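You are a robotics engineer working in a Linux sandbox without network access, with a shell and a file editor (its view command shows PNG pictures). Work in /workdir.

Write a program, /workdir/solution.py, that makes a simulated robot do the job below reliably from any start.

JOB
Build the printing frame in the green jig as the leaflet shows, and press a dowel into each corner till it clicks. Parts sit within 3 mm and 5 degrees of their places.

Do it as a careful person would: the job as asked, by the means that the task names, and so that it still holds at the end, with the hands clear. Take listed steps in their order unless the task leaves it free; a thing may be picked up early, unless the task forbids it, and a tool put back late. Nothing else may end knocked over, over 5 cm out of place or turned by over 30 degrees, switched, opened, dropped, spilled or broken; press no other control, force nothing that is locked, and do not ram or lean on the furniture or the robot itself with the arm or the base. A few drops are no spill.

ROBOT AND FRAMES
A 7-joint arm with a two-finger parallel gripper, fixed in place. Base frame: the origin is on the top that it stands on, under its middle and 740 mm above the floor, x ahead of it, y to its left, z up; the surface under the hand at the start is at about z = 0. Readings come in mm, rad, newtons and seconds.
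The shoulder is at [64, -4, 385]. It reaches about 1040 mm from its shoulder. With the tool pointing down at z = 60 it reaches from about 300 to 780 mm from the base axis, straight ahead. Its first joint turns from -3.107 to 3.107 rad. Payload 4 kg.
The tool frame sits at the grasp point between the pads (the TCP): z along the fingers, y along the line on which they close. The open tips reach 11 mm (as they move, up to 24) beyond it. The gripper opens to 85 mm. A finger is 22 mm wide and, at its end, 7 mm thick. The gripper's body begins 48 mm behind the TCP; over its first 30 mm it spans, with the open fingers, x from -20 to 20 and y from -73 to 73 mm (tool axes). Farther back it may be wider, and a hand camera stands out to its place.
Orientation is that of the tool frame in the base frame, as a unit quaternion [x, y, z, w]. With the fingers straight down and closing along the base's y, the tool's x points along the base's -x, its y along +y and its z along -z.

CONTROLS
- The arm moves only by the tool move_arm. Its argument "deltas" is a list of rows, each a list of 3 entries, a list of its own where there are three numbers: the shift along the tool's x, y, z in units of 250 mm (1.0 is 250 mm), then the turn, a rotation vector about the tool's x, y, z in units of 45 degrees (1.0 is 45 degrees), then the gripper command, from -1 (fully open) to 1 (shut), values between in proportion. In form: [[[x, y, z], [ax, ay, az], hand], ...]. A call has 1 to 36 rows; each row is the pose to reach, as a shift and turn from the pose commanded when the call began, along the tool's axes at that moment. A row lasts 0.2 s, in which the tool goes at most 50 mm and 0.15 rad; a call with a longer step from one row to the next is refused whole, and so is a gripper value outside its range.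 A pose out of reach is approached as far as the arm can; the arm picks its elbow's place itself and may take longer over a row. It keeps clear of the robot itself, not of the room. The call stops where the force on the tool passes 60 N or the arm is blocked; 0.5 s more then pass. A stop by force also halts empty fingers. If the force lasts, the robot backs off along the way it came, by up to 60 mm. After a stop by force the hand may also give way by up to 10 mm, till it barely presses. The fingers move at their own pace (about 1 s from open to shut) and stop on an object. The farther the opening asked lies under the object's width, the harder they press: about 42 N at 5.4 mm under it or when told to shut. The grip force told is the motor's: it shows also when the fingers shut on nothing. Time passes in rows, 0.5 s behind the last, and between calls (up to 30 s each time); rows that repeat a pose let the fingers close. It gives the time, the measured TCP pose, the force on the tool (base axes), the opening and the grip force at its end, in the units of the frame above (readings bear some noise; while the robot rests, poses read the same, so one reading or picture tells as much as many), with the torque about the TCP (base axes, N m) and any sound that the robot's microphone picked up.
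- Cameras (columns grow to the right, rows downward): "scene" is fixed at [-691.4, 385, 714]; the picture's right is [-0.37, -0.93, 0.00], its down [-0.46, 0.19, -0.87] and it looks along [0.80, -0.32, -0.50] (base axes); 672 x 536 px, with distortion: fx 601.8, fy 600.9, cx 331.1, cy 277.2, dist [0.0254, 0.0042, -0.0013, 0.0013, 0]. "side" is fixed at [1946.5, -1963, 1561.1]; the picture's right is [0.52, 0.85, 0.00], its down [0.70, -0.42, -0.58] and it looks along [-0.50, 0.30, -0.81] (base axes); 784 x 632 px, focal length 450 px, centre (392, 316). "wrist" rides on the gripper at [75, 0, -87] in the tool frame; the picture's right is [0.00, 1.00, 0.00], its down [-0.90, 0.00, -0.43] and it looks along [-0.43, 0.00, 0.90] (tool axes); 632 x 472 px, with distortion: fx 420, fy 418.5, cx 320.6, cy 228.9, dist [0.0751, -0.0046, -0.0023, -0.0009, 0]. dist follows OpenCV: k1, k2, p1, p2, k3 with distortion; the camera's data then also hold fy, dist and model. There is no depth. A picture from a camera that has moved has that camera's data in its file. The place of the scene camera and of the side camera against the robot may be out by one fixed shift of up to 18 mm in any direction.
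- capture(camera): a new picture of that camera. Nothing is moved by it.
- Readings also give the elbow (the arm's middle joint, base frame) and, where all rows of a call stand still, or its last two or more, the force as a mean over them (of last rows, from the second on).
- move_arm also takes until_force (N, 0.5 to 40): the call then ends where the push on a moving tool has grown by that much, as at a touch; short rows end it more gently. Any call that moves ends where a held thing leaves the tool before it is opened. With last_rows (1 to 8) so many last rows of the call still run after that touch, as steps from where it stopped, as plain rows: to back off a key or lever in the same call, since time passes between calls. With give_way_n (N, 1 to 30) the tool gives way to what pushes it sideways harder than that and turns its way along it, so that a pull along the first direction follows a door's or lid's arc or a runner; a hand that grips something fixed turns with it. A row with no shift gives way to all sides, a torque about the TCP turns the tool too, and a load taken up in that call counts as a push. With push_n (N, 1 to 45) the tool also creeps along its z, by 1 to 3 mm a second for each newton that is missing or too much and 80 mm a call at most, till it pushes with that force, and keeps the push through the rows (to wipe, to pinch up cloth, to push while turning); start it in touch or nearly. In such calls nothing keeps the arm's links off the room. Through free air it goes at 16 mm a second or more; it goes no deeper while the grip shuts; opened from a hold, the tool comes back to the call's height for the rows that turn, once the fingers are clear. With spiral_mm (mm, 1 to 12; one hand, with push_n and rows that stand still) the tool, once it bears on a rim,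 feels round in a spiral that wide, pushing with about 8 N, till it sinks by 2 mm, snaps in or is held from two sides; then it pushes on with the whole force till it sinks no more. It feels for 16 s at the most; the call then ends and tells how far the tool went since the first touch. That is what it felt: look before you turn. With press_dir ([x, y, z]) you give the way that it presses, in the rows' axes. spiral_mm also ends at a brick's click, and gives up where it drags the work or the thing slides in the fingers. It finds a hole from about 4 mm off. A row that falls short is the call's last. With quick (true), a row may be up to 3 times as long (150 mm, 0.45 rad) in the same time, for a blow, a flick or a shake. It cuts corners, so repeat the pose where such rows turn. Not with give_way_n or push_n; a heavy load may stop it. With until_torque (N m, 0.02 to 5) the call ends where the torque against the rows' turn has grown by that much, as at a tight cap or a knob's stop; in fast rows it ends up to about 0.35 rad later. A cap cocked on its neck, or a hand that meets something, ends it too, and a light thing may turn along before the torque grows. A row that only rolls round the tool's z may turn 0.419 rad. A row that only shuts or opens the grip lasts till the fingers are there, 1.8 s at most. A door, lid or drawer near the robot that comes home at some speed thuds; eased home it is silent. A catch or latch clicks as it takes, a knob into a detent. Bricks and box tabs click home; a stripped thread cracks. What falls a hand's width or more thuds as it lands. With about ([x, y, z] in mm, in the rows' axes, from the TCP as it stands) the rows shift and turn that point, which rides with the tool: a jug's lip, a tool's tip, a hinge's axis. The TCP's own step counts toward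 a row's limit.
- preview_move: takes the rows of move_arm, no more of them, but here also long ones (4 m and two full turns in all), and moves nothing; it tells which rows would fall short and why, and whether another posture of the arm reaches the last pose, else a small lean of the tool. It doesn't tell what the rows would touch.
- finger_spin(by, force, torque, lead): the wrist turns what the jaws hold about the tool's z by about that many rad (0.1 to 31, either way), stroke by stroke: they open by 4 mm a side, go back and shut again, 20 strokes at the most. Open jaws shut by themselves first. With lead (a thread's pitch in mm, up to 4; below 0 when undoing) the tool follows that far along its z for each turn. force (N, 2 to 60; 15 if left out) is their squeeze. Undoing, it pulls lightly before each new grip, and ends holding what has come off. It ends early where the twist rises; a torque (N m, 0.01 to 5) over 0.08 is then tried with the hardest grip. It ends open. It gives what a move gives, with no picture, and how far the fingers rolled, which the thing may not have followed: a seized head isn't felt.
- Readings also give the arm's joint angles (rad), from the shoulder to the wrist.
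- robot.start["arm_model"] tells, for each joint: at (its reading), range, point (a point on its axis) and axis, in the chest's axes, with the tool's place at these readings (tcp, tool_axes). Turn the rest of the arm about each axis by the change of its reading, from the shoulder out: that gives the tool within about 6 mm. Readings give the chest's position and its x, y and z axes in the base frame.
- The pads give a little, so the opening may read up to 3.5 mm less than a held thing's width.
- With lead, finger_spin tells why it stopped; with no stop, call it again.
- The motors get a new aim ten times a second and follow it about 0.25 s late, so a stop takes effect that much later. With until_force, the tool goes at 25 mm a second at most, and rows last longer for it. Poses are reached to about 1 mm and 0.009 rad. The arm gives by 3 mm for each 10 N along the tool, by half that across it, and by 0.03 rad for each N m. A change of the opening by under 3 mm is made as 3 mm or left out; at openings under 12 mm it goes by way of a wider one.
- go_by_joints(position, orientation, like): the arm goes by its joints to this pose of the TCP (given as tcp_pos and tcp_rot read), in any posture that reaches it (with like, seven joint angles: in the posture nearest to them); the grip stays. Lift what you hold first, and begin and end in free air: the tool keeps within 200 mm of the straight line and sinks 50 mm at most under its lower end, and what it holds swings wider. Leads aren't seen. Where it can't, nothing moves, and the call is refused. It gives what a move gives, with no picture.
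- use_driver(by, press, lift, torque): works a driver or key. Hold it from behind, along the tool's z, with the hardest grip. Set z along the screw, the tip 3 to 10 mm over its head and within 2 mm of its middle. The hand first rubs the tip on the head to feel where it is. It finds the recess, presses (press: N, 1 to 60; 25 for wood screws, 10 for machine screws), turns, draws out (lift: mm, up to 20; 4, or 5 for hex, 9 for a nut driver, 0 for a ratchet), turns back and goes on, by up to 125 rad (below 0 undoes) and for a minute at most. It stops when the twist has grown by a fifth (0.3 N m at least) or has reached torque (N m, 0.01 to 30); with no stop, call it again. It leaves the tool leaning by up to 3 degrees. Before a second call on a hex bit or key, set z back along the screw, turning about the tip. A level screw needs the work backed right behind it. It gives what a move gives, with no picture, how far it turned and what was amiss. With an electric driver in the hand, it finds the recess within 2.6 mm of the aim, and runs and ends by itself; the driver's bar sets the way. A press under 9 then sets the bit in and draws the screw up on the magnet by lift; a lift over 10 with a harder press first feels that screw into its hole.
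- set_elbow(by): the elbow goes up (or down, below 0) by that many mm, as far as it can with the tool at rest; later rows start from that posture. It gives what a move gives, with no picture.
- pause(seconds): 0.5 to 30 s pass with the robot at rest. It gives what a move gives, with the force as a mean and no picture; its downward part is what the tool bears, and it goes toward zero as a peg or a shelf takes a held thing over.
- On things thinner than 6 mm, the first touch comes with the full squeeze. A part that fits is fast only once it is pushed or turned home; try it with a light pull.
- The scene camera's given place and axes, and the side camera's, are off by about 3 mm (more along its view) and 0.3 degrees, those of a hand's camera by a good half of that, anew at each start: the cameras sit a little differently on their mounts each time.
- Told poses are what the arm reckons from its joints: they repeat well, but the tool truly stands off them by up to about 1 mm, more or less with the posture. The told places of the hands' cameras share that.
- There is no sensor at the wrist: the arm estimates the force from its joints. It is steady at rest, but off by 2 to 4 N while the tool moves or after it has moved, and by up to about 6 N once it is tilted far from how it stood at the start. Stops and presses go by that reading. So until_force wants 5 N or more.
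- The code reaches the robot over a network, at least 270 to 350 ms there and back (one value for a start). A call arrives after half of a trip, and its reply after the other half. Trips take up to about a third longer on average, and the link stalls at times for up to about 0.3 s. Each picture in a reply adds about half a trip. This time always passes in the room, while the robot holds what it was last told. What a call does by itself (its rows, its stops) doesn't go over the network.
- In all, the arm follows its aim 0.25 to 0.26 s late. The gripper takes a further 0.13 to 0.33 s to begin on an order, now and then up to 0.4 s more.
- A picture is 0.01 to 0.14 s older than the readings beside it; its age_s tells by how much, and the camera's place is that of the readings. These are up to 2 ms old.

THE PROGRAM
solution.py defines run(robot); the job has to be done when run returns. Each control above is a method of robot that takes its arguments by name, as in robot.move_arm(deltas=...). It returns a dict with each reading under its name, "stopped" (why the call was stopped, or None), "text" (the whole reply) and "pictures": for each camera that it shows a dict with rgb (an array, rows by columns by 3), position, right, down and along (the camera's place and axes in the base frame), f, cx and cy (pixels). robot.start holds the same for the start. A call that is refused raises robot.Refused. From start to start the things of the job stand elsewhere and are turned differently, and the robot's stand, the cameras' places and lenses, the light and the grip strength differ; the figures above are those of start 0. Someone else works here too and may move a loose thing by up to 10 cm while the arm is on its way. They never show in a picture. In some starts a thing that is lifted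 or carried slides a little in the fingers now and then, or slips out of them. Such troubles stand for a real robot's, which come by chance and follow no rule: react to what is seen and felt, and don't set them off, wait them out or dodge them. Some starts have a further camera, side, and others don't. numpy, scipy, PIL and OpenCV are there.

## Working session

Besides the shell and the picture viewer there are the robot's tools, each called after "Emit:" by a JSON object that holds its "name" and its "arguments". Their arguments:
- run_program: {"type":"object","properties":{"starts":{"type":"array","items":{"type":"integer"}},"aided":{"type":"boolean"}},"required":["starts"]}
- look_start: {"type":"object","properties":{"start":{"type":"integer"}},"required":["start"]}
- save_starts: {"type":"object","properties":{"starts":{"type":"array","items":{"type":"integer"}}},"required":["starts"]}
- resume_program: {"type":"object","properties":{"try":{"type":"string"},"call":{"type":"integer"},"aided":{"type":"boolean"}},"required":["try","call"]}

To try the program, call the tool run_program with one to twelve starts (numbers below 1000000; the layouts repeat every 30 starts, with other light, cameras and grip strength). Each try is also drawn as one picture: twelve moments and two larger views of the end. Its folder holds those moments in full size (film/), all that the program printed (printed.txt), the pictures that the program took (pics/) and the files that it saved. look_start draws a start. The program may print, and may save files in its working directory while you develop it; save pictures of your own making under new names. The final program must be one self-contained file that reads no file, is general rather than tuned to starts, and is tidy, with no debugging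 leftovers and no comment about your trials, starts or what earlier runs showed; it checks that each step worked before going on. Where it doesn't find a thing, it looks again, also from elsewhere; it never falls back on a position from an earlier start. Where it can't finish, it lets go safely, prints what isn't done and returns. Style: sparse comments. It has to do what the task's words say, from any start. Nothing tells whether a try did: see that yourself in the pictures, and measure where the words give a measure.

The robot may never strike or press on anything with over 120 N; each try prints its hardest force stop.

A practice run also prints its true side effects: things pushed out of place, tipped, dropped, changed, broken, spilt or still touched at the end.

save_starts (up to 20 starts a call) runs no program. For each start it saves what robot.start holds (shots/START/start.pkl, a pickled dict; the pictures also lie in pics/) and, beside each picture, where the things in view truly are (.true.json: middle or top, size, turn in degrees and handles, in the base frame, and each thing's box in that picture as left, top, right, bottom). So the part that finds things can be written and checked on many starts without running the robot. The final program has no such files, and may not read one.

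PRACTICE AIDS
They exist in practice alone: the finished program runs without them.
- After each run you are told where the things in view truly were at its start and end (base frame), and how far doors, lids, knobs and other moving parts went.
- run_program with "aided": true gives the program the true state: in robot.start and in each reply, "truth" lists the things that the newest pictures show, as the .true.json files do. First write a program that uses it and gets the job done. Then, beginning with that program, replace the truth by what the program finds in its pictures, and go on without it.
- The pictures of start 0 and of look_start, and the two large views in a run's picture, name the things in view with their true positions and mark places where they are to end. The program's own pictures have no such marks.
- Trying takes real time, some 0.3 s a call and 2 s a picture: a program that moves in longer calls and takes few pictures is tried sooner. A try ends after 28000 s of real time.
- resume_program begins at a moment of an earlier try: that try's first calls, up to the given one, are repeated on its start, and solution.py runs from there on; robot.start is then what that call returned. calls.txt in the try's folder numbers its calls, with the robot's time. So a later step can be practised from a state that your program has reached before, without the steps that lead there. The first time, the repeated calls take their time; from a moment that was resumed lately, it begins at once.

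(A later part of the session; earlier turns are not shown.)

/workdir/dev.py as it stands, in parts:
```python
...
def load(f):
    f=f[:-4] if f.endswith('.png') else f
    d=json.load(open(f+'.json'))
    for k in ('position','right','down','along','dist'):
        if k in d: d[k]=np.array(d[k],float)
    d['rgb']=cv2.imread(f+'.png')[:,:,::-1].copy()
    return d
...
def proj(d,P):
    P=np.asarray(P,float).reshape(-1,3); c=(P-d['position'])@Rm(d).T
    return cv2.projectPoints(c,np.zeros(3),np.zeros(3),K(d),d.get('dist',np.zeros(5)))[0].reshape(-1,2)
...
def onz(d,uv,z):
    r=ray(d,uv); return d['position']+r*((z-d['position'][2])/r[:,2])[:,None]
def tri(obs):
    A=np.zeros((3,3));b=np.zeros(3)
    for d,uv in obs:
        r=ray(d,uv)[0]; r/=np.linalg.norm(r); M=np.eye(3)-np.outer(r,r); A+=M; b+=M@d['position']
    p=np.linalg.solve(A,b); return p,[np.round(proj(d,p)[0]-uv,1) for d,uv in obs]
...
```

View /workdir/v/a.png

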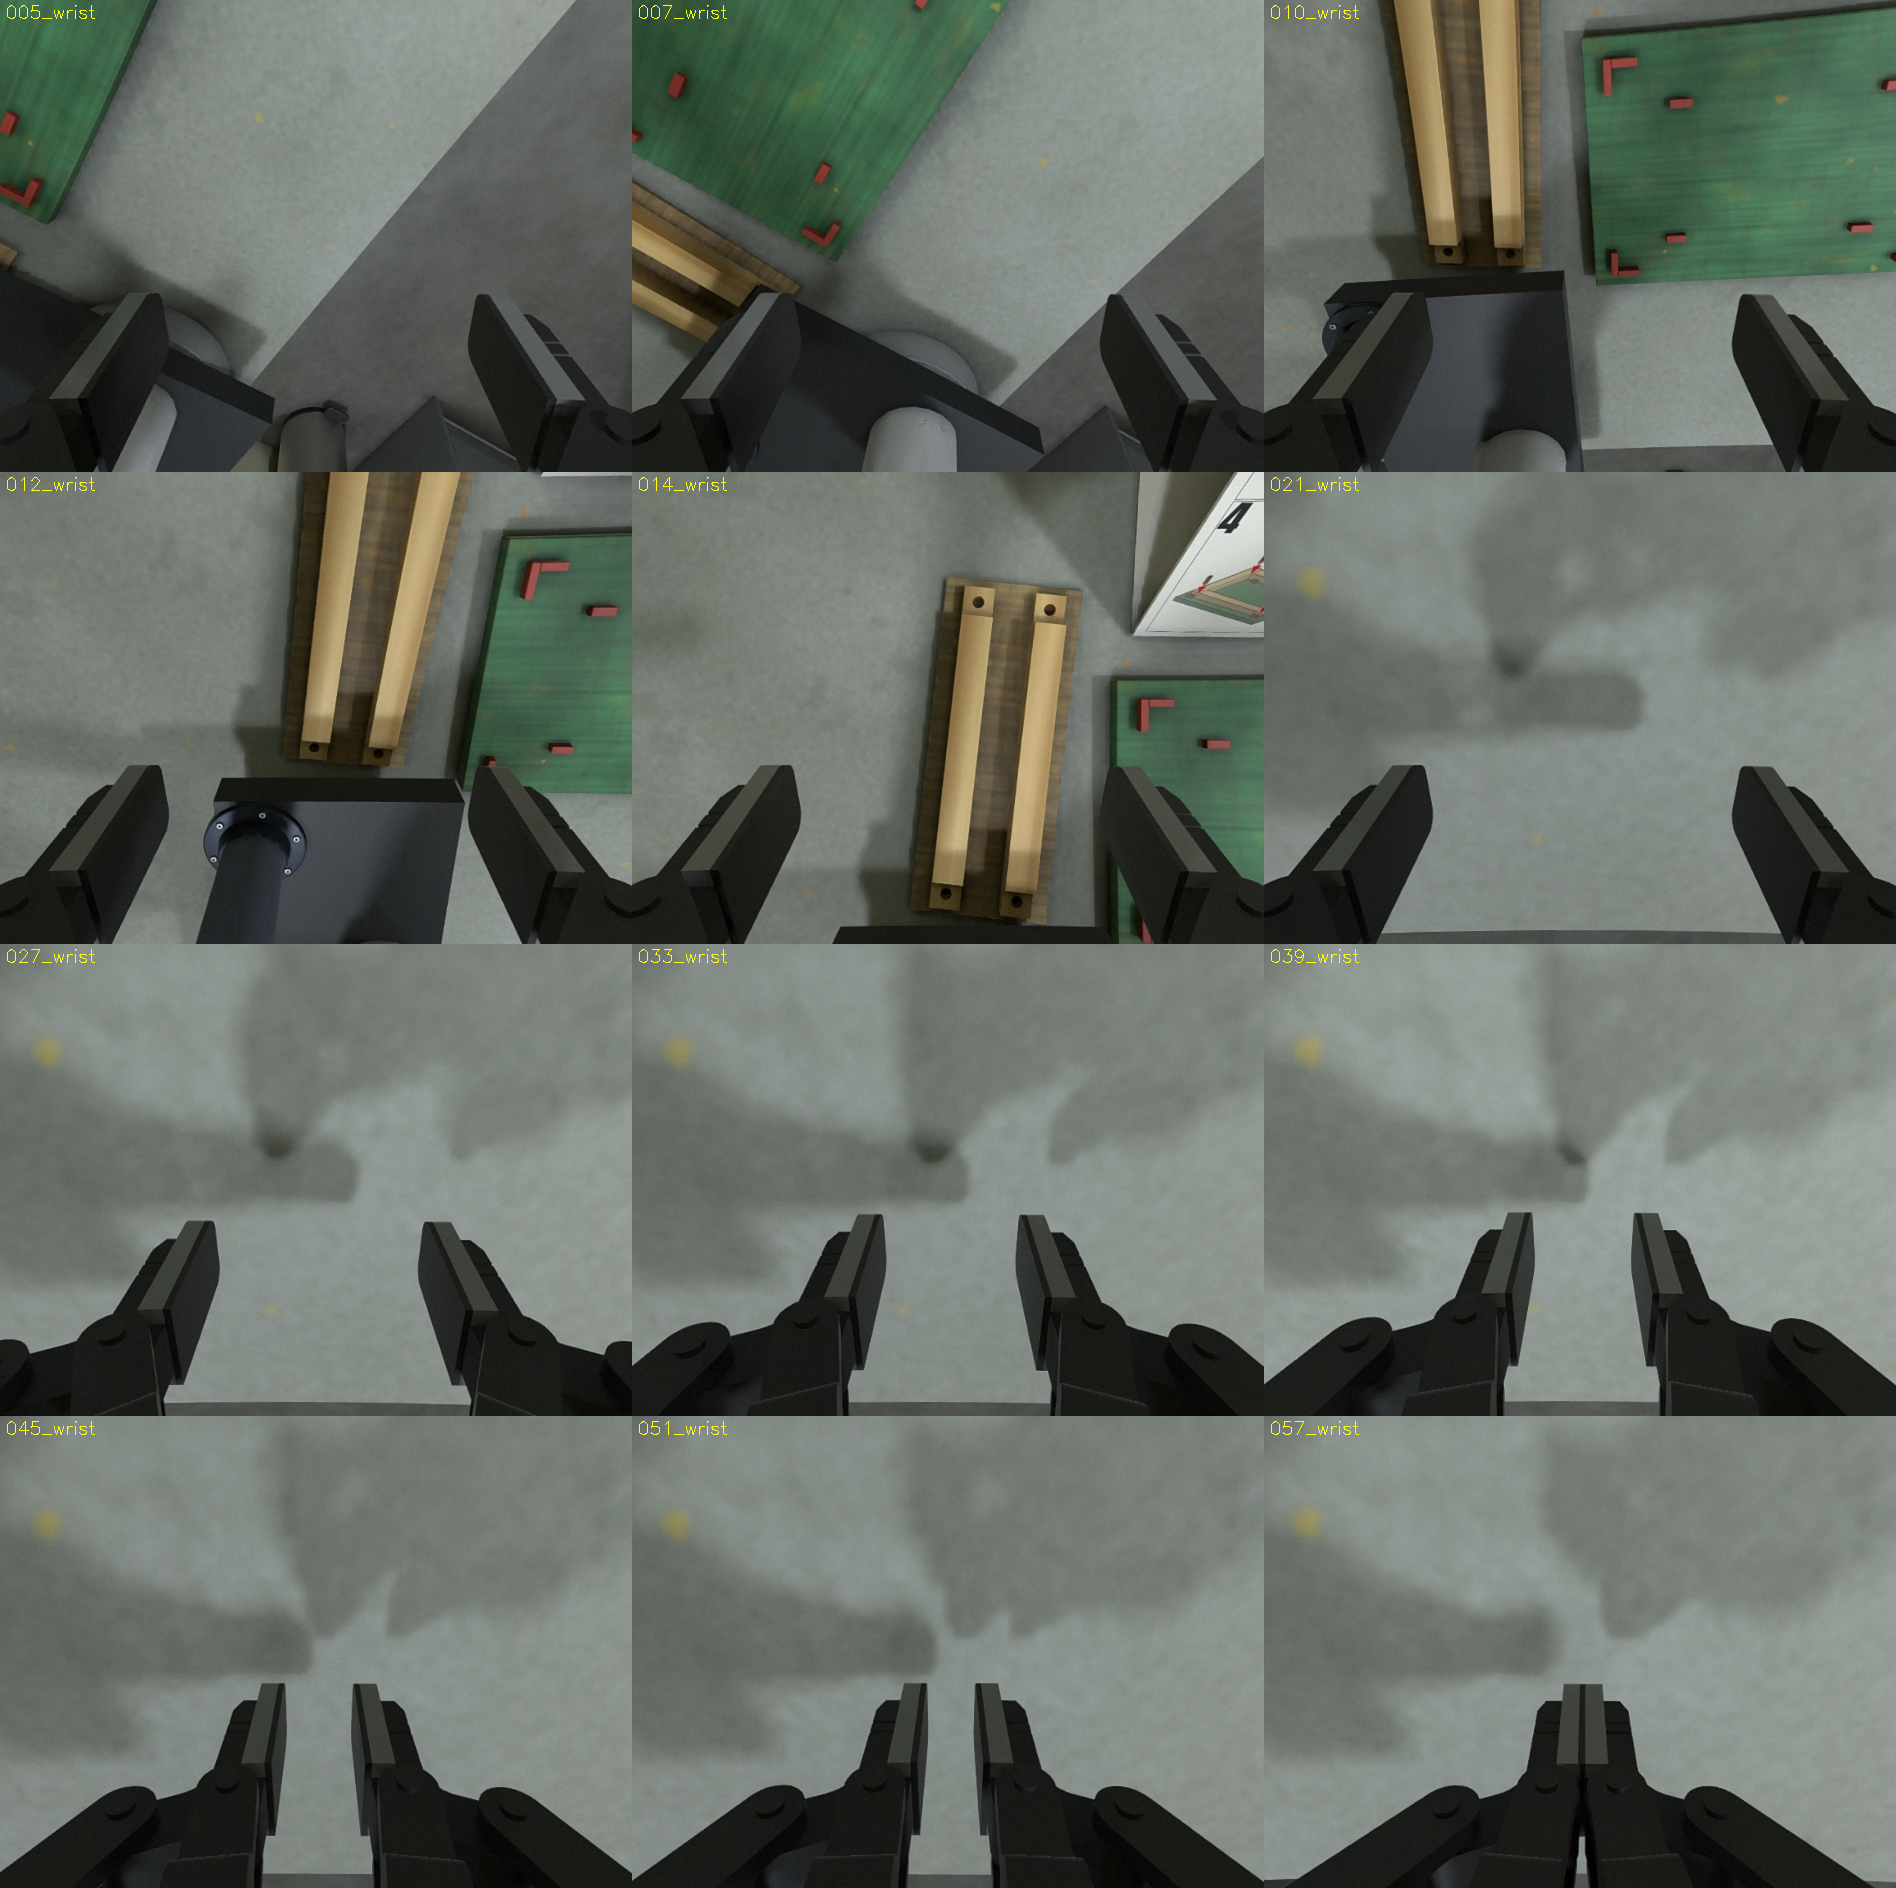

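```bash
cd /workdir; python3 - <<'EOF'
from dev import *
np.set_printoptions(precision=1,suppress=True)
P='runs/005_start16/pics/'
d={k:load(P+f'{k:03d}_wrist') for k in (5,7,10,12,14)}
print('top front-left',tri([(d[10],np.array([1564-1264,289])),(d[12],np.array([464,802-472]))]))
print('bot front-left',tri([(d[10],np.array([1563-1264,271])),(d[12],np.array([454,779-472])),(d[7],np.array([756-632,285]))]))
print('top back-left',tri([(d[10],np.array([1324-1264,303])),(d[12],np.array([214,801-472]))]))
print('bot back-left',tri([(d[10],np.array([1339-1264,283])),(d[12],np.array([222,778-472]))]))
print('bot front-right',tri([(d[5],np.array([274,398])),(d[7],np.array([1039-632,427]))]))
print('flange',onz(d[12],[[204,845-472],[306,845-472],[257,806-472]],105))
s0=load('shots/0/pics/000_scene'); s1=load('shots/12/pics/000_scene'); s2=load('shots/8/pics/000_scene')
import pickle
m=pickle.load(open('shots/0/start.pkl','rb'))['arm_model']
from scipy.spatial.transform import Rotation as Rot
np.set_printoptions(precision=3,suppress=True)
for s in (0,5):
  m=pickle.load(open(f'shots/{s}/start.pkl','rb'))['arm_model']
  R=np.eye(3);t=np.zeros(3)
  for i in range(7):
    a=np.array(m['axis'][i]);p=np.array(m['point'][i])
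    print(i,R@a,R@p+t)
    Ri=Rot.from_rotvec(-a*m['at'][i]).as_matrix(); t=R@(p-Ri@p)+t; R=R@Ri
  print(R@np.array(m['tcp'])+t,(R@np.array(m['tool_axes']).T).T)
# overlay
def draw(d,segs,sc=2):
    im=cv2.resize(d['rgb'][:,:,::-1],None,fx=sc,fy=sc,interpolation=cv2.INTER_CUBIC)
    im=np.clip(im*1.4,0,255).astype(np.uint8)
    for a,b in segs:
        q=(proj(d,[a,b])+.5)*sc-.5; cv2.line(im,tuple(q[0].astype(int)),tuple(q[1].astype(int)),(0,255,255),1)
    return im
def toolgrid(st,d):
    p=np.array(st['tcp_pos']);R=Rot.from_quat(st['tcp_rot']).as_matrix()
    X,Z=np.meshgrid(np.arange(-150,150,1/2.2),np.arange(-370,40,1/2.2))
    q=proj(d,p+X[...,None]*R[:,0]+Z[...,None]*R[:,2]).reshape(X.shape+(2,)).astype(np.float32)
    im=cv2.remap(d['rgb'][:,:,::-1],q[...,0],q[...,1],cv2.INTER_CUBIC); im=np.clip(255*(im/255.)**.55,0,255).astype(np.uint8); o=im.copy()
    for x in range(-140,150,20): cv2.line(o,(int((x+150)*2.2),0),(int((x+150)*2.2),999),(0,255,255) if x else (0,0,255),1); cv2.putText(o,str(x),(int((x+150)*2.2)-14,12),0,.35,(0,0,255),1)
    for z in range(-360,40,20): cv2.line(o,(0,int((z+370)*2.2)),(999,int((z+370)*2.2)),(0,255,255) if z else (0,0,255),1); cv2.putText(o,str(z),(0,int((z+370)*2.2)),0,.4,(0,0,255),1)
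    return cv2.addWeighted(im,.6,o,.4,0)
ims=[toolgrid(pickle.load(open(f'shots/{s}/start.pkl','rb')),load(f'shots/{s}/pics/000_scene')) for s in (12,16,17)]
cv2.imwrite('v/a.png',np.hstack(ims))
EOF
```

```text
top front-left (array([120.8, 213.3, 100.2]), [array([-0.1,  0.6]), array([ 0.1, -0.7])])
bot front-left (array([119.3, 218.8,  75.7]), [array([ 0.1, -0.7]), array([ 0.5, -0.4]), array([0.5, 1.1])])
top back-left (array([-88.4, 217.9, 105.8]), [array([-0.1,  0.2]), array([ 0.1, -0.2])])
bot back-left (array([-86.6, 223.5,  82. ]), [array([ 0.1, -0.2]), array([-0. ,  0.2])])
bot front-right (array([ 122.4, -125.9,   73.5]), [array([ 0. , -0.2]), array([-0. ,  0.2])])
flange [[-102.1  169.4  105. ]
 [ -13.   168.6  105. ]
 [ -53.5  211.6  105. ]]
0 [0. 0. 1.] [  60.     0.  -128.3]
1 [-0.  1.  0.] [60.05  -5.381  0.   ]
2 [-0.  0. -1.] [ 60.007 -11.726 210.338]
3 [-0.  1. -0.] [ 60.018  -5.345 420.771]
4 [-0. -0. -1.] [ 60.076   1.034 629.258]
5 [-0.  1. -0.] [ 60.056   1.185 735.175]
6 [-0. -0. -1.] [ 60.131   1.398 902.575]
[  60.193    1.389 1044.676] [[-1. -0.  0.]
 [ 0. -1.  0.]
 [ 0.  0.  1.]]
0 [0. 0. 1.] [  60.     0.  -128.3]
1 [-0.  1.  0.] [60.049 -5.403  0.   ]
2 [-0.  0. -1.] [ 60.029 -11.7   210.399]
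3 [ 0.  1. -0.] [ 59.998  -5.386 420.787]
4 [-0. -0. -1.] [ 60.046   0.996 629.194]
5 [-0.  1. -0.] [ 60.01    1.232 735.106]
6 [-0. -0. -1.] [ 60.022   1.407 902.606]
[  60.032    1.382 1044.606] [[-1. -0.  0.]
 [ 0. -1.  0.]
 [ 0.  0.  1.]]
```

View /workdir/v/a.png

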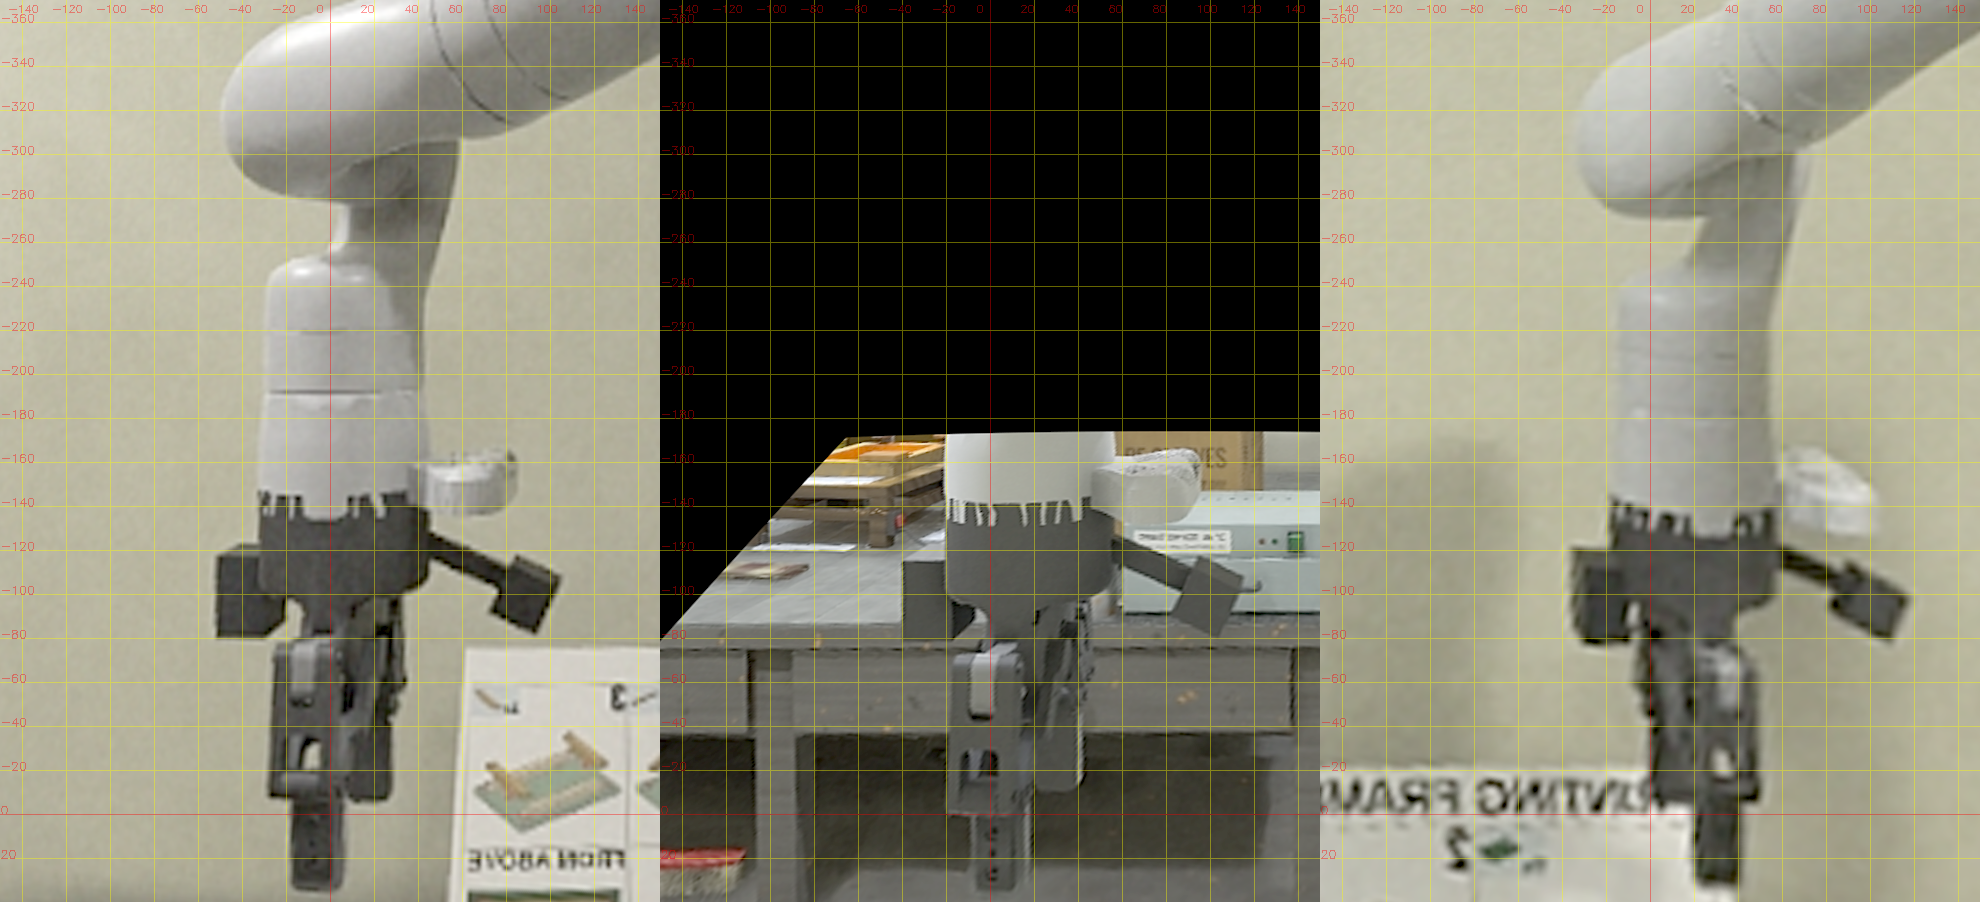

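```bash
cd /workdir; mkdir -p src; cat > src/00_head.py <<'EOF'
"""Builds the printing frame in the jig: two long bars, two short bars, four dowels.

Lengths are in mm and angles in rad. A pose is a 4 x 4 matrix in the base frame.
"""
import cv2
import numpy as np
from scipy import ndimage
from scipy.spatial.transform import Rotation

UP = np.array([0.0, 0.0, 1.0])
DEG = np.pi / 180


class Trouble(Exception):
    """A step did not work out."""


# ---------------------------------------------------------------- geometry

def norm(v):
    return np.linalg.norm(v, axis=-1)


def unit(v):
    v = np.asarray(v, float)
    return v / np.maximum(norm(v), 1e-12)[..., None]


def wrap(a, period=2 * np.pi):
    return (a + period / 2) % period - period / 2


def pose(p=(0, 0, 0), R=np.eye(3)):
    T = np.eye(4)
    T[:3, :3], T[:3, 3] = R, p
    return T


def shift(x=0.0, y=0.0, z=0.0):
    return pose((x, y, z))


def turn(x=0.0, y=0.0, z=0.0):
    return pose(R=Rotation.from_rotvec([x, y, z]).as_matrix())


def flat(x, y, z, yaw):
    return shift(x, y, z) @ turn(z=yaw)


def inv(T):
    return pose(-T[:3, :3].T @ T[:3, 3], T[:3, :3].T)


def apply(T, points):
    return np.asarray(points, float) @ T[:3, :3].T + T[:3, 3]


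def rotvec(T):
    return Rotation.from_matrix(T[:3, :3]).as_rotvec()


def heading(T):
    return np.arctan2(T[1, 0], T[0, 0])


def raised(T, dz):
    return shift(z=dz) @ T


def blend(A, B, t):
    R = A[:3, :3] @ Rotation.from_rotvec(t * rotvec(inv(A) @ B)).as_matrix()
    return pose((1 - t) * A[:3, 3] + t * B[:3, 3], R)


def grid(*axes):
    return np.stack(np.meshgrid(*axes, indexing="ij"), -1).reshape(-1, len(axes))


def span(a, b, step):
    return np.linspace(a, b, max(2, int(np.ceil(abs(b - a) / step)) + 1))


def box_distance(points, centre, half):
    d = np.abs(points - centre) - half
    return norm(np.maximum(d, 0)) + np.minimum(d.max(-1), 0)


DOWNWARD = turn(x=np.pi)

EOF
cat > src/20_kin.py <<'EOF'

# ---------------------------------------------------------------- kinematics

class Kinematics:
    """The arm as a chain of screw axes, taken at its upright zero posture."""

    def __init__(self, start):
        model = start["arm_model"]
        self.low, self.high = np.array(model["range"], float).T
        T = pose(start["chest position"], np.array(start["chest axes"], float).T)
        axes, points = [], []
        for axis, point, at in zip(model["axis"], model["point"], model["at"]):
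            axes.append(T[:3, :3] @ unit(axis))
            points.append(apply(T, point))
            T = T @ pose(point) @ turn(*(-at * unit(axis))) @ inv(pose(point))
        self.axes, self.points = np.array(axes), np.array(points)
        tool = Rotation.from_matrix(np.array(model["tool_axes"], float).T).as_matrix()
        self.tool = T @ pose(model["tcp"], tool)
        self.skews = np.array([np.cross(np.eye(3), a) for a in self.axes])
        heights = self.points[:, 2]
        self.shoulder = np.r_[self.points[0, :2], heights[1]]
        self.upper, self.fore = heights[3] - heights[1], heights[5] - heights[3]
        self.hand = self.tool[2, 3] - heights[5]

    def forward(self, q):
        """Tool poses, joint points and joint axes for rows of joint angles."""
        q = np.atleast_2d(q)
        R, t = np.tile(np.eye(3), (len(q), 1, 1)), np.zeros((len(q), 3))
        points, axes = [], []
        for K, point, axis, a in zip(self.skews, self.points, self.axes, q.T[:, :, None, None]):
            points.append(R @ point + t)
            axes.append(R @ axis)
            R = R @ (np.eye(3) + np.sin(a) * K + (1 - np.cos(a)) * (K @ K))
            t = points[-1] - R @ point
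        T = np.tile(np.eye(4), (len(q), 1, 1))
        T[:, :3, :3], T[:, :3, 3] = R, t
        return T @ self.tool, np.stack(points, 1), np.stack(axes, 1)

    def settle(self, q, goal, rounds=6):
        """Least joint change that brings each row of q to the goal; also whether it got there."""
        q = np.array(np.atleast_2d(q), float)
        for k in range(rounds + 1):
            T, points, axes = self.forward(q)
            spin = Rotation.from_matrix(goal[:3, :3] @ T[:, :3, :3].transpose(0, 2, 1)).as_rotvec()
            error = np.c_[goal[:3, 3] - T[:, :3, 3], 300 * spin]
            if k == rounds or norm(error).max() < 0.05:
                return q, norm(error) < 0.5
            J = np.concatenate([np.cross(axes, T[:, None, :3, 3] - points), 300 * axes], 2)
            gram = J.transpose(0, 2, 1) @ J + 9 * np.eye(6)
            q += np.clip((J @ np.linalg.solve(gram, error[..., None]))[..., 0], -0.3, 0.3)

    def slack(self, q):
        """Room to the nearest joint limit."""
        return np.minimum(q - self.low, self.high - q).min(-1)

    def postures(self, goal, swivels=np.arange(-75, 76, 15) * DEG):
        """Elbow-up postures that reach the goal."""
        line = goal[:3, 3] - self.hand * goal[:3, 2] - self.shoulder
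        d = norm(line)
        bend = (d * d - self.upper ** 2 - self.fore ** 2) / (2 * self.upper * self.fore)
        if not np.cos(self.high[3]) < bend < np.cos(0.25):
            return np.zeros((0, 7))
        line /= d
        top = unit(UP - line * line[2])
        out = np.outer(np.cos(swivels), top) + np.outer(np.sin(swivels), np.cross(line, top))
        along = (self.upper ** 2 + d * d - self.fore ** 2) / (2 * d)
        elbow = along * line + np.sqrt(self.upper ** 2 - along ** 2) * out
        q = np.zeros((len(swivels), 7))
        q[:, 0] = np.arctan2(elbow[:, 1], elbow[:, 0])
        q[:, 1] = np.arccos(elbow[:, 2] / self.upper)
        back = np.cos(q[:, 0] - np.arctan2(line[1], line[0])) < -0.3
        q[back, 0], q[back, 1] = wrap(q[back, 0] + np.pi), -q[back, 1]
        fore = Rotation.from_euler("ZY", q[:, :2]).inv().apply(d * line - elbow)
        q[:, 2], q[:, 3] = -np.arctan2(fore[:, 1], fore[:, 0]), np.arccos(bend)
        arm = Rotation.from_euler("ZY", q[:, :2]) * Rotation.from_euler("ZY", q[:, 2:4] * [-1, 1])
        W = arm.inv().as_matrix() @ goal[:3, :3] @ self.tool[:3, :3].T
        q[:, 4] = -np.arctan2(W[:, 1, 2], W[:, 0, 2])
        q[:, 5] = np.arccos(np.clip(W[:, 2, 2], -1, 1))
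        q[:, 6] = -np.arctan2(W[:, 2, 1], -W[:, 2, 0])
        flipped = q * [1, 1, 1, 1, 1, -1, 1] + [0, 0, 0, 0, np.pi, 0, np.pi]
        q, there = self.settle(wrap(np.r_[q, flipped]), goal)
        return q[there & (self.slack(q) > 0.03)]

EOF
cat > exp_common.py <<'EOF'
exec(open('/workdir/src/00_head.py').read()); exec(open('/workdir/src/20_kin.py').read())
import time
np.set_printoptions(precision=2,suppress=True,linewidth=200)
class A:
    def __init__(s,robot):
        s.r=robot; s.k=Kinematics(robot.start); s.note(robot.start); s.cmd=s.T.copy(); s.g=-1
    def note(s,r):
        s.last=r; s.T=pose(r['tcp_pos'],Rotation.from_quat(r['tcp_rot']).as_matrix()); s.q=np.array(r['joint angles'])
    def rep(s,tag,T):
        r=s.last
        print(tag,'t',r['clock'],T[:3,3],'err',s.T[:3,3]-T[:3,3],np.degrees(rotvec(s.T@inv(T))),'F',r['wrist_force'],'M',r['moment'],'w',r['width'],r['grasp_force'],(r['stopped'] or '')[:200],{k:v for k,v in r.items() if k not in ('stopped','text','clock','tcp_pos','tcp_rot','wrist_force','moment','width','grasp_force','joint angles','elbow','chest position','chest axes','truth','pictures',"joints allow a turn about the tool's z of")})
    def rows(s,Ts):
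        out=[]
        for T in Ts:
            D=inv(s.cmd)@T; out.append([list(D[:3,3]/250),list(rotvec(D)/(np.pi/4)),s.g])
        return out
    def go(s,T,step=40,hold=0,**kw):
        D=inv(s.cmd)@T
        n=int(max(1,np.ceil(norm(D[:3,3])/step),np.ceil(norm(rotvec(D))/0.13)))
        s.path([blend(s.cmd,T,i/n) for i in range(1,n+1)]+[T]*hold,**kw)
    def path(s,Ts,**kw):
        T=Ts[-1]
        s.note(s.r.move_arm(deltas=s.rows(Ts),**kw)); s.rep('go',T)
        s.cmd=T.copy() if not (s.last['stopped'] or 'push_n' in kw) else pose(s.T[:3,3],T[:3,:3])
    def joint(s,T):
        Q=s.k.postures(T); c=np.abs(Q-s.q).sum(1)*0.3+np.abs(Q[:,2])+3*np.maximum(0,.4-s.k.slack(Q))+3*np.maximum(0,.4-abs(Q[:,5])); q=Q[c.argmin()]
        t=time.time();c0=s.last['clock'];q0=s.q
        s.note(s.r.go_by_joints(position=list(T[:3,3]),orientation=list(Rotation.from_matrix(T[:3,:3]).as_quat()),like=list(q)))
        s.rep('joint',T); print('   q',q,'dq',s.q-q,'maxstep %.2f'%abs(q-q0).max(),'dt %.1f'%(s.last['clock']-c0)); s.cmd=T.copy()
    def shot(s,c='wrist'):
        r=s.r.capture(camera=c); return r
    def grip(s,w):
        s.g=float(np.clip(1-2*w/85.,-1,1)); s.go(s.cmd)
    def truth(s,name):
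        for t in s.shot('scene')['truth']:
            if name in t['name']: print('    ',t['name'],t['centre'],t['yaw'],t['tilt'])
EOF
python3 - <<'EOF'
exec(open('exp_common.py').read())
import pickle
st=pickle.load(open('shots/0/start.pkl','rb'))
k=Kinematics(st); print(k.forward(st['joint angles'])[0], k.upper,k.fore,k.hand,k.shoulder)
t=time.time(); Q=k.postures(flat(400,300,50,1)@DOWNWARD); print(time.time()-t); print(Q)
EOF
cat > solution.py <<'EOF'
exec(open('/workdir/exp_common.py').read())
def run(robot):
    a=A(robot)
    # start 28: jig (325,290) yaw 0; long bars (-4,351),(62,351) yaw 90; short (626,285),(688,285)
    for (x,y),jy in (((62,351),290+86),((-4,351),290-86)):
        G=flat(x,y,18+16,np.pi/2)@DOWNWARD
        a.grip(48); a.joint(raised(G,100)); a.shot(); a.go(G); a.grip(0); a.shot(); a.go(raised(G,60)); a.shot()
        P=flat(325,jy,32+16,0)@DOWNWARD
        a.joint(raised(P,60)); a.shot(); a.go(raised(P,16)); a.go(raised(P,16)); a.shot(); a.go(raised(P,-3),step=10,until_force=6)
        a.grip(48); a.go(raised(P,80)); a.shot(); a.truth('long')
    for (x,y),jx in (((626,285),325+136),((688,285),325-136)):
        G=flat(x,y,18+16,np.pi/2)@DOWNWARD
        a.joint(raised(G,100)); a.shot(); a.go(G); a.grip(0); a.shot(); a.go(raised(G,60)); a.shot()
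        P=flat(jx,290,32+16,np.pi/2)@DOWNWARD
        a.joint(raised(P,60)); a.shot(); a.go(raised(P,16)); a.shot(); a.go(raised(P,-3),step=10,until_force=6)
        a.grip(48); a.go(raised(P,80)); a.shot(); a.truth('short')
EOF
```

```text
[[[ -1.    -0.    -0.   397.31]
  [ -0.     1.     0.   370.95]
  [  0.     0.    -1.   333.31]
  [  0.     0.     0.     1.  ]]] 420.7711552895389 314.4042968197235 309.5000642949183 [ 60.1   -0.02 384.9 ]
0.0024759769439697266
[[ 1.45  1.42  1.35  1.87 -1.48  1.32  1.38]
 [ 1.39  1.25  1.14  1.86 -1.36  1.08  1.35]
 [ 1.29  1.1   0.91  1.86 -1.2   0.86  1.27]
 [ 1.13  0.99  0.64  1.85 -0.97  0.65  1.12]
 [ 0.94  0.91  0.33  1.85 -0.59  0.48  0.8 ]
 [ 0.72  0.9  -0.    1.84  0.    0.41  0.28]
 [ 0.5   0.93 -0.33  1.83  0.6   0.48 -0.25]
 [ 0.32  1.02 -0.63  1.82  0.98  0.65 -0.56]
 [ 0.18  1.15 -0.89  1.81  1.22  0.85 -0.71]
 [ 0.09  1.3  -1.11  1.81  1.39  1.07 -0.79]
 [ 0.04  1.46 -1.32  1.81  1.52  1.3  -0.83]
 [ 1.45  1.42  1.35  1.86  1.66 -1.32 -1.76]
 [ 1.39  1.25  1.14  1.86  1.79 -1.09 -1.79]
 [ 1.29  1.1   0.91  1.86  1.94 -0.86 -1.87]
 [ 1.14  0.99  0.64  1.85  2.17 -0.65 -2.03]
 [ 0.94  0.91  0.33  1.85  2.55 -0.48 -2.34]
 [ 0.51  0.93 -0.33  1.83 -2.55 -0.48  2.89]
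 [ 0.32  1.02 -0.63  1.82 -2.16 -0.64  2.58]
 [ 0.19  1.15 -0.89  1.82 -1.92 -0.85  2.43]
 [ 0.09  1.3  -1.11  1.81 -1.75 -1.07  2.35]
 [ 0.04  1.46 -1.32  1.81 -1.62 -1.3   2.31]]
```

Emit:
{"name": "run_program", "arguments": {"starts": [28], "aided": true}}

```text
start 28: the program ran to its end; ended at 97 s after 68 calls; force stops 1, the hardest at 76 N; side effects: none; picture: runs/006_start28/film.png
truly, at the start (base frame, mm): frame jig middle [325.0, 290.0, 16.0], turned 0.0 degrees; long frame bar middle [-4.0, 351.0, 18.0], turned 90.0 degrees; short frame bar middle [626.0, 285.0, 18.0], turned 90.0 degrees; long frame bar middle [62.0, 351.0, 18.0], turned 90.0 degrees; short frame bar middle [688.0, 285.0, 18.0], turned 90.0 degrees; beech dowel middle [573.0, 177.0, 11.0], turned 123.0 degrees; beech dowel middle [613.0, 407.0, 9.0], turned 62.0 degrees; beech dowel middle [530.0, 391.0, 10.0], turned -154.0 degrees; beech dowel middle [528.0, 240.0, 9.0], turned -157.0 degrees; frame leaflet middle [373.0, 540.0, 133.0], turned 3.0 degrees; long bar board middle [29.0, 351.0, 3.0], turned 0.0 degrees
truly, at the end (base frame, mm): frame jig middle [137.0, 284.0, 16.0], turned 36.0 degrees; long frame bar middle [397.0, 129.0, 12.0], turned -1.0 degrees; short frame bar middle [627.0, 286.0, 18.0], turned 90.0 degrees; long frame bar middle [85.0, 358.0, 45.0], turned 29.0 degrees; short frame bar middle [705.0, 284.0, 18.0], turned 96.0 degrees; frame leaflet middle [239.0, 230.0, 50.0], turned -39.0 degrees; long bar board middle [-141.0, 308.0, 3.0], turned -9.0 degrees; dowel board middle [626.0, 285.0, 9.0], turned 0.0 degrees
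truly, parts that move: brown mailer left front ear turns from 90 (shut) to 0 (open) degrees: -0 at the start, -0 to -0 on the way, -0 at the end; brown mailer front wall turns from 90 (shut) to 0 (open) degrees: 0 at the start, 0 to 0 on the way, 0 at the end; brown mailer right front ear turns from 90 (shut) to 0 (open) degrees: -0 at the start, -0 to -0 on the way, -0 at the end
-2.7, 0.5, 1.3] M [-0.33, -0.22, -0.06] w 47.7 0.0  {}
   q [ 0.42  1.19 -0.    0.7   0.    1.26  1.15] dq [-0.01 -0.   -0.02  0.    0.02 -0.   -0.01] maxstep 0.98 dt 4.6
go t 80.2 [688. 285.  34.] err [17.8 11.3 48.3] [ 4.54 -3.89  0.  ] F [-2.9, 1.0, 8.7] M [0.11, -0.14, 0.09] w 48.0 0.0 stopped in row 3: the arm was blocked (hand on something outside); the commanded pose is now the measured one {'stops so far': 1, 'stopped in row 3': 'the arm was blocked (hand on something outside); the commanded pose is now the measured one'}
go t 82.0 [705.8 296.3  82.3] err [ 0.7 -0.4  0.5] [ 4.3  -3.65  0.16] F [-3.0, 0.0, 8.9] M [0.2, -0.09, -0.12] w 0.0 30.4  {'mean force': [-2.99, 0.31, 9.06], 'stops so far': 1}
go t 83.6 [688. 285.  94.] err [-2.9 -1.9 -8.8] [ 3.73 -2.76 -0.08] F [2.3, 0.0, 2.5] M [0.03, 0.34, 0.02] w 0.0 30.7  {'stops so far': 1}
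joint t 88.6 [189. 290. 108.] err [6.4 6.  5.2] [ 1.3   1.78 -2.27] F [15.1, 7.1, 12.2] M [-0.14, 1.59, -1.06] w 0.0 30.8  {'stops so far': 1}
   q [ 1.15  0.63 -0.    2.29  0.    0.22  0.42] dq [-0.08 -0.01 -0.05 -0.02 -0.04  0.03  0.04] maxstep 1.40 dt 5.0
go t 90.6 [189. 290.  64.] err [15.1 12.2 27.7] [ 4.46  2.68 -3.08] F [0.5, 0.4, 1.7] M [0.02, 0.17, -0.08] w 0.0 0.0 stopped in row 2: the force on the tool passed its limit at 76 N (the readings are from after the stop); the commanded pose is now the measured one {'stops so far': '2, the hardest at 76 N', 'stopped in row 2': 'the force on the tool passed its limit at 76 N (the readings are from after the stop); the commanded pose is now the measured one'}
go t 92.4 [189. 290.  45.] err [16.8 13.4 46.1] [ 4.54  2.11 -2.92] F [1.1, -1.1, 2.1] M [-0.01, 0.09, -0.1] w 0.0 0.0 stopped in row 2: the force on the tool changed by as much as was asked; the commanded pose now lies on the row's line, as far along as the tool got {'stops so far': '2, the hardest at 76 N', 'stopped in row 2': "the force on the tool changed by as much as was asked; the commanded pose now lies on the row's line, as far along as the tool got"}
go t 94.3 [205.8 303.4  91.1] err [1.  0.8 1.8] [ 4.38  0.49 -2.84] F [2.6, 0.0, 4.6] M [-0.23, -0.92, 0.15] w 46.1 0.1  {'mean force': [2.19, -0.43, 3.6], 'stops so far': '2, the hardest at 76 N'}
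go t 95.5 [189. 290. 128.] err [ 0.2 -2.9 -0.4] [ 4.38  1.95 -2.92] F [0.6, 1.1, 0.6] M [-0.23, 0.04, -0.22] w 48.0 0.1  {'stops so far': '2, the hardest at 76 N'}
     short frame bar [627.0, 286.0, 18.0] 90.0 0
     short frame bar [705.0, 284.0, 18.0] 96.0 0
```

```bash
cd /workdir; R=runs/006_start28; head -40 $R/printed.txt | cut -c1-260
```

```text
go t 1.3 [276.2 368.1 350.9] err [-0.2  0.1  0.1] [0. 0. 0.] F [-0.2, 0.0, -0.3] M [-0.02, -0.04, 0.0] w 48.3 0.0  {'mean force': [-0.15, 0.02, -0.19]}
joint t 8.3 [ 62. 351. 134.] err [-0.3 -0.7  0.3] [-0.16  0.   -0.08] F [0.6, 0.2, 0.8] M [0.09, 0.06, -0.05] w 48.3 0.1  {}
   q [ 1.56  0.59 -0.    2.17  0.    0.38  0.01] dq [ 0.02 -0.    0.02 -0.   -0.03  0.01  0.03] maxstep 2.07 dt 7.0
go t 10.2 [ 62. 351.  34.] err [ 0.1 -0.2 -0.5] [-0.16  0.   -0.08] F [-0.2, 1.7, 1.6] M [-0.33, -0.05, -0.1] w 48.3 0.1  {}
go t 11.8 [ 62. 351.  34.] err [ 0.3 -0.6  0.1] [-0.16  0.   -0.08] F [-0.5, 1.4, 1.1] M [-0.28, -0.23, -0.12] w 28.2 37.9  {'mean force': [-0.45, 1.65, 1.2]}
go t 13.6 [ 62. 351.  94.] err [ 0.1 -0.3 -0.6] [ 0.65  0.   -0.16] F [-0.9, -0.9, -3.3] M [0.31, -0.05, -0.05] w 28.2 38.3  {}
joint t 18.0 [325. 376. 108.] err [0.3 0.3 0.3] [0.11 0.   0.11] F [-2.3, 0.9, -0.3] M [-0.23, -0.31, -0.03] w 28.2 37.9  {}
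   q [ 0.95  0.78 -0.    1.81  0.    0.55 -0.95] dq [ 0.01 -0.    0.01  0.   -0.02 -0.    0.02] maxstep 0.99 dt 4.4
go t 19.8 [325. 376.  64.] err [-0.1 -0.3 -0.4] [0.11 0.23 0.11] F [0.6, -0.1, 0.9] M [-0.11, 0.29, -0.11] w 28.2 37.7  {}
go t 20.8 [325. 376.  64.] err [-0.2 -0.1 -0.2] [0.23 0.11 0.11] F [0.5, 0.4, 0.3] M [-0.21, 0.32, -0.07] w 28.2 38.0  {'mean force': [0.6, 0.48, 0.33]}
go t 22.8 [325. 376.  45.] err [ 1.  -0.2 15.3] [-0.11  0.34  0.11] F [1.4, 0.5, 0.0] M [-0.12, 0.33, -0.25] w 28.2 38.0 stopped in row 2: the force on the tool changed by as much as was asked; the commanded pose now lies on the row's line, as far along as the
go t 24.4 [326.  375.8  60.3] err [-1.1  0.5  0. ] [-0.23  0.    0.11] F [0.5, 0.4, 1.6] M [-0.08, 0.12, -0.01] w 48.0 0.1  {'mean force': [0.76, 0.57, 1.0]}
go t 25.8 [325. 376. 128.] err [-0.7  0.   0.6] [-0.23  0.    0.11] F [1.3, 0.7, 0.0] M [-0.28, 0.17, -0.27] w 48.0 0.1  {}
     long frame bar [-4.0, 351.0, 18.0] 90.0 0
     long frame bar [327.0, 375.0, 44.0] 0.0 2
     long bar board [29.0, 351.0, 3.0] 0.0 0
go t 27.9 [325. 376. 128.] err [-0.7  0.   0.1] [-0.23  0.    0.11] F [1.3, 0.7, 0.0] M [-0.27, 0.16, -0.27] w 48.0 0.1  {'mean force': [1.16, 0.57, 0.13]}
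joint t 31.1 [ -4. 351. 134.] err [-0.2 -0.4  0.2] [ 0.24 -0.08  0.  ] F [1.0, 1.3, 1.1] M [-0.29, 0.31, -0.06] w 48.0 0.1  {}
   q [ 1.75  0.59 -0.    2.15  0.    0.4  -0.18] dq [ 0.   -0.    0.    0.    0.01 -0.01 -0.01] maxstep 0.78 dt 3.2
go t 33.3 [ -4. 351.  34.] err [ 0.2 -0.2 -0.5] [ 0.08 -0.08 -0.08] F [-0.4, -0.1, 2.8] M [-0.19, -0.08, 0.0] w 48.0 0.0  {}
go t 34.9 [ -4. 351.  34.] err [0.3 0.1 0. ] [ 0.24 -0.08 -0.08] F [-0.1, 0.9, 4.2] M [-0.53, -0.09, -0.04] w 28.2 37.6  {'mean force': [-0.12, -0.02, 2.84]}
go t 36.7 [ -4. 351.  94.] err [ 0.2  0.3 -0.5] [ 1.13  0.   -0.08] F [0.0, 0.6, -3.7] M [0.42, 0.13, -0.03] w 28.2 37.8  {}
joint t 41.0 [325. 204. 108.] err [-0.2  0.3  0.1] [0.11 0.   0.  ] F [-0.4, 1.4, 0.7] M [-0.23, -0.02, -0.11] w 28.2 38.0  {}
   q [ 0.65  0.64 -0.    2.23  0.    0.26 -0.65] dq [ 0.01 -0.    0.01  0.   -0.04 -0.    0.04] maxstep 1.10 dt 4.3
go t 42.7 [325. 204.  64.] err [-0.5 -0.5  0.1] [ 0.    0.57 -0.11] F [0.1, 0.7, 4.6] M [-0.22, 0.39, -0.2] w 28.2 37.2  {}
go t 43.8 [325. 204.  64.] err [-0.6 -0.4  0.4] [ 0.11  0.46 -0.  ] F [-0.1, 0.7, 4.2] M [-0.22, 0.39, -0.22] w 28.2 37.8  {'mean force': [-0.17, 0.67, 4.36]}
go t 45.8 [325. 204.  45.] err [-0.2  0.2 12.2] [ 0.11  0.46 -0.  ] F [0.5, -1.3, 2.1] M [0.25, 0.37, -0.11] w 28.2 37.7 stopped in row 2: the force on the tool changed by as much as was asked; the commanded pose now lies on the row's line, as far along as the
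go t 47.4 [324.8 204.2  57.2] err [-0.1  0.   0. ] [-0.11 -0.11  0.  ] F [1.6, 0.1, 1.1] M [-0.08, 0.22, 0.1] w 48.0 0.0  {'mean force': [1.31, -0.17, 1.38]}
go t 48.9 [325. 204. 128.] err [ 0.3 -0.8 -0.1] [-0.11 -0.11  0.  ] F [-0.3, 0.4, 0.3] M [0.07, 0.12, -0.05] w 48.0 0.0  {}
     long frame bar [325.0, 204.0, 41.0] 0.0 3
     long frame bar [327.0, 375.0, 44.0] 0.0 2
     long bar board [29.0, 351.0, 3.0] 0.0 0
joint t 55.9 [626. 285. 134.] err [ 0.   0.  -0.5] [-0.08  0.24 -0.16] F [-0.2, -0.2, 2.0] M [-0.09, -0.06, -0.11] w 48.0 0.0  {}
   q [ 0.46  1.03 -0.    1.06  0.    1.05  1.11] dq [ 0.    0.    0.01 -0.01 -0.01  0.01  0.  ] maxstep 1.72 dt 7.0
go t 58.3 [626. 285.  34.] err [ 2.3  1.4 21.8] [ 0.24  0.41 -0.16] F [-10.9, -4.3, 36.0] M [-0.39, 0.56, 0.14] w 41.9 12.3  {}
go t 61.6 [626. 285.  34.] err [ 3.1  4.7 23.6] [ 0.49 -0.65  0.16] F [-10.9, -2.6, 36.3] M [-0.33, 0.22, -0.04] w 0.0 28.6  {'mean force': [-9.76, -3.79, 35.71]}
go t 63.4 [626. 285.  94.] err [-0.3 -1.  -1.6] [0.16 0.   0.  ] F [0.3, 0.3, 1.5] M [-0.03, 0.26, 0.03] w 0.0 30.6 stopped in row 2: the held thing left the tool; the commanded pose is now the measured one {'stopped in row 2': 'the held thing left the tool; t
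joint t 66.4 [461. 290. 108.] err [ 0.1 -0.8  0.6] [ 0.08 -0.24  0.  ] F [2.7, -1.1, 2.9] M [-0.01, 0.21, 0.09] w 0.0 30.7  {}
   q [ 0.62  0.82 -0.    1.68  0.    0.63  0.95] dq [-0.01 -0.   -0.02  0.    0.02 -0.01 -0.01] maxstep 0.60 dt 3.0
go t 68.2 [461. 290.  64.] err [0.2 0.8 1.8] [ 0.41 -0.24  0.32] F [0.8, -0.6, 5.9] M [0.02, 0.19, 0.15] w 0.0 30.4  {}
```

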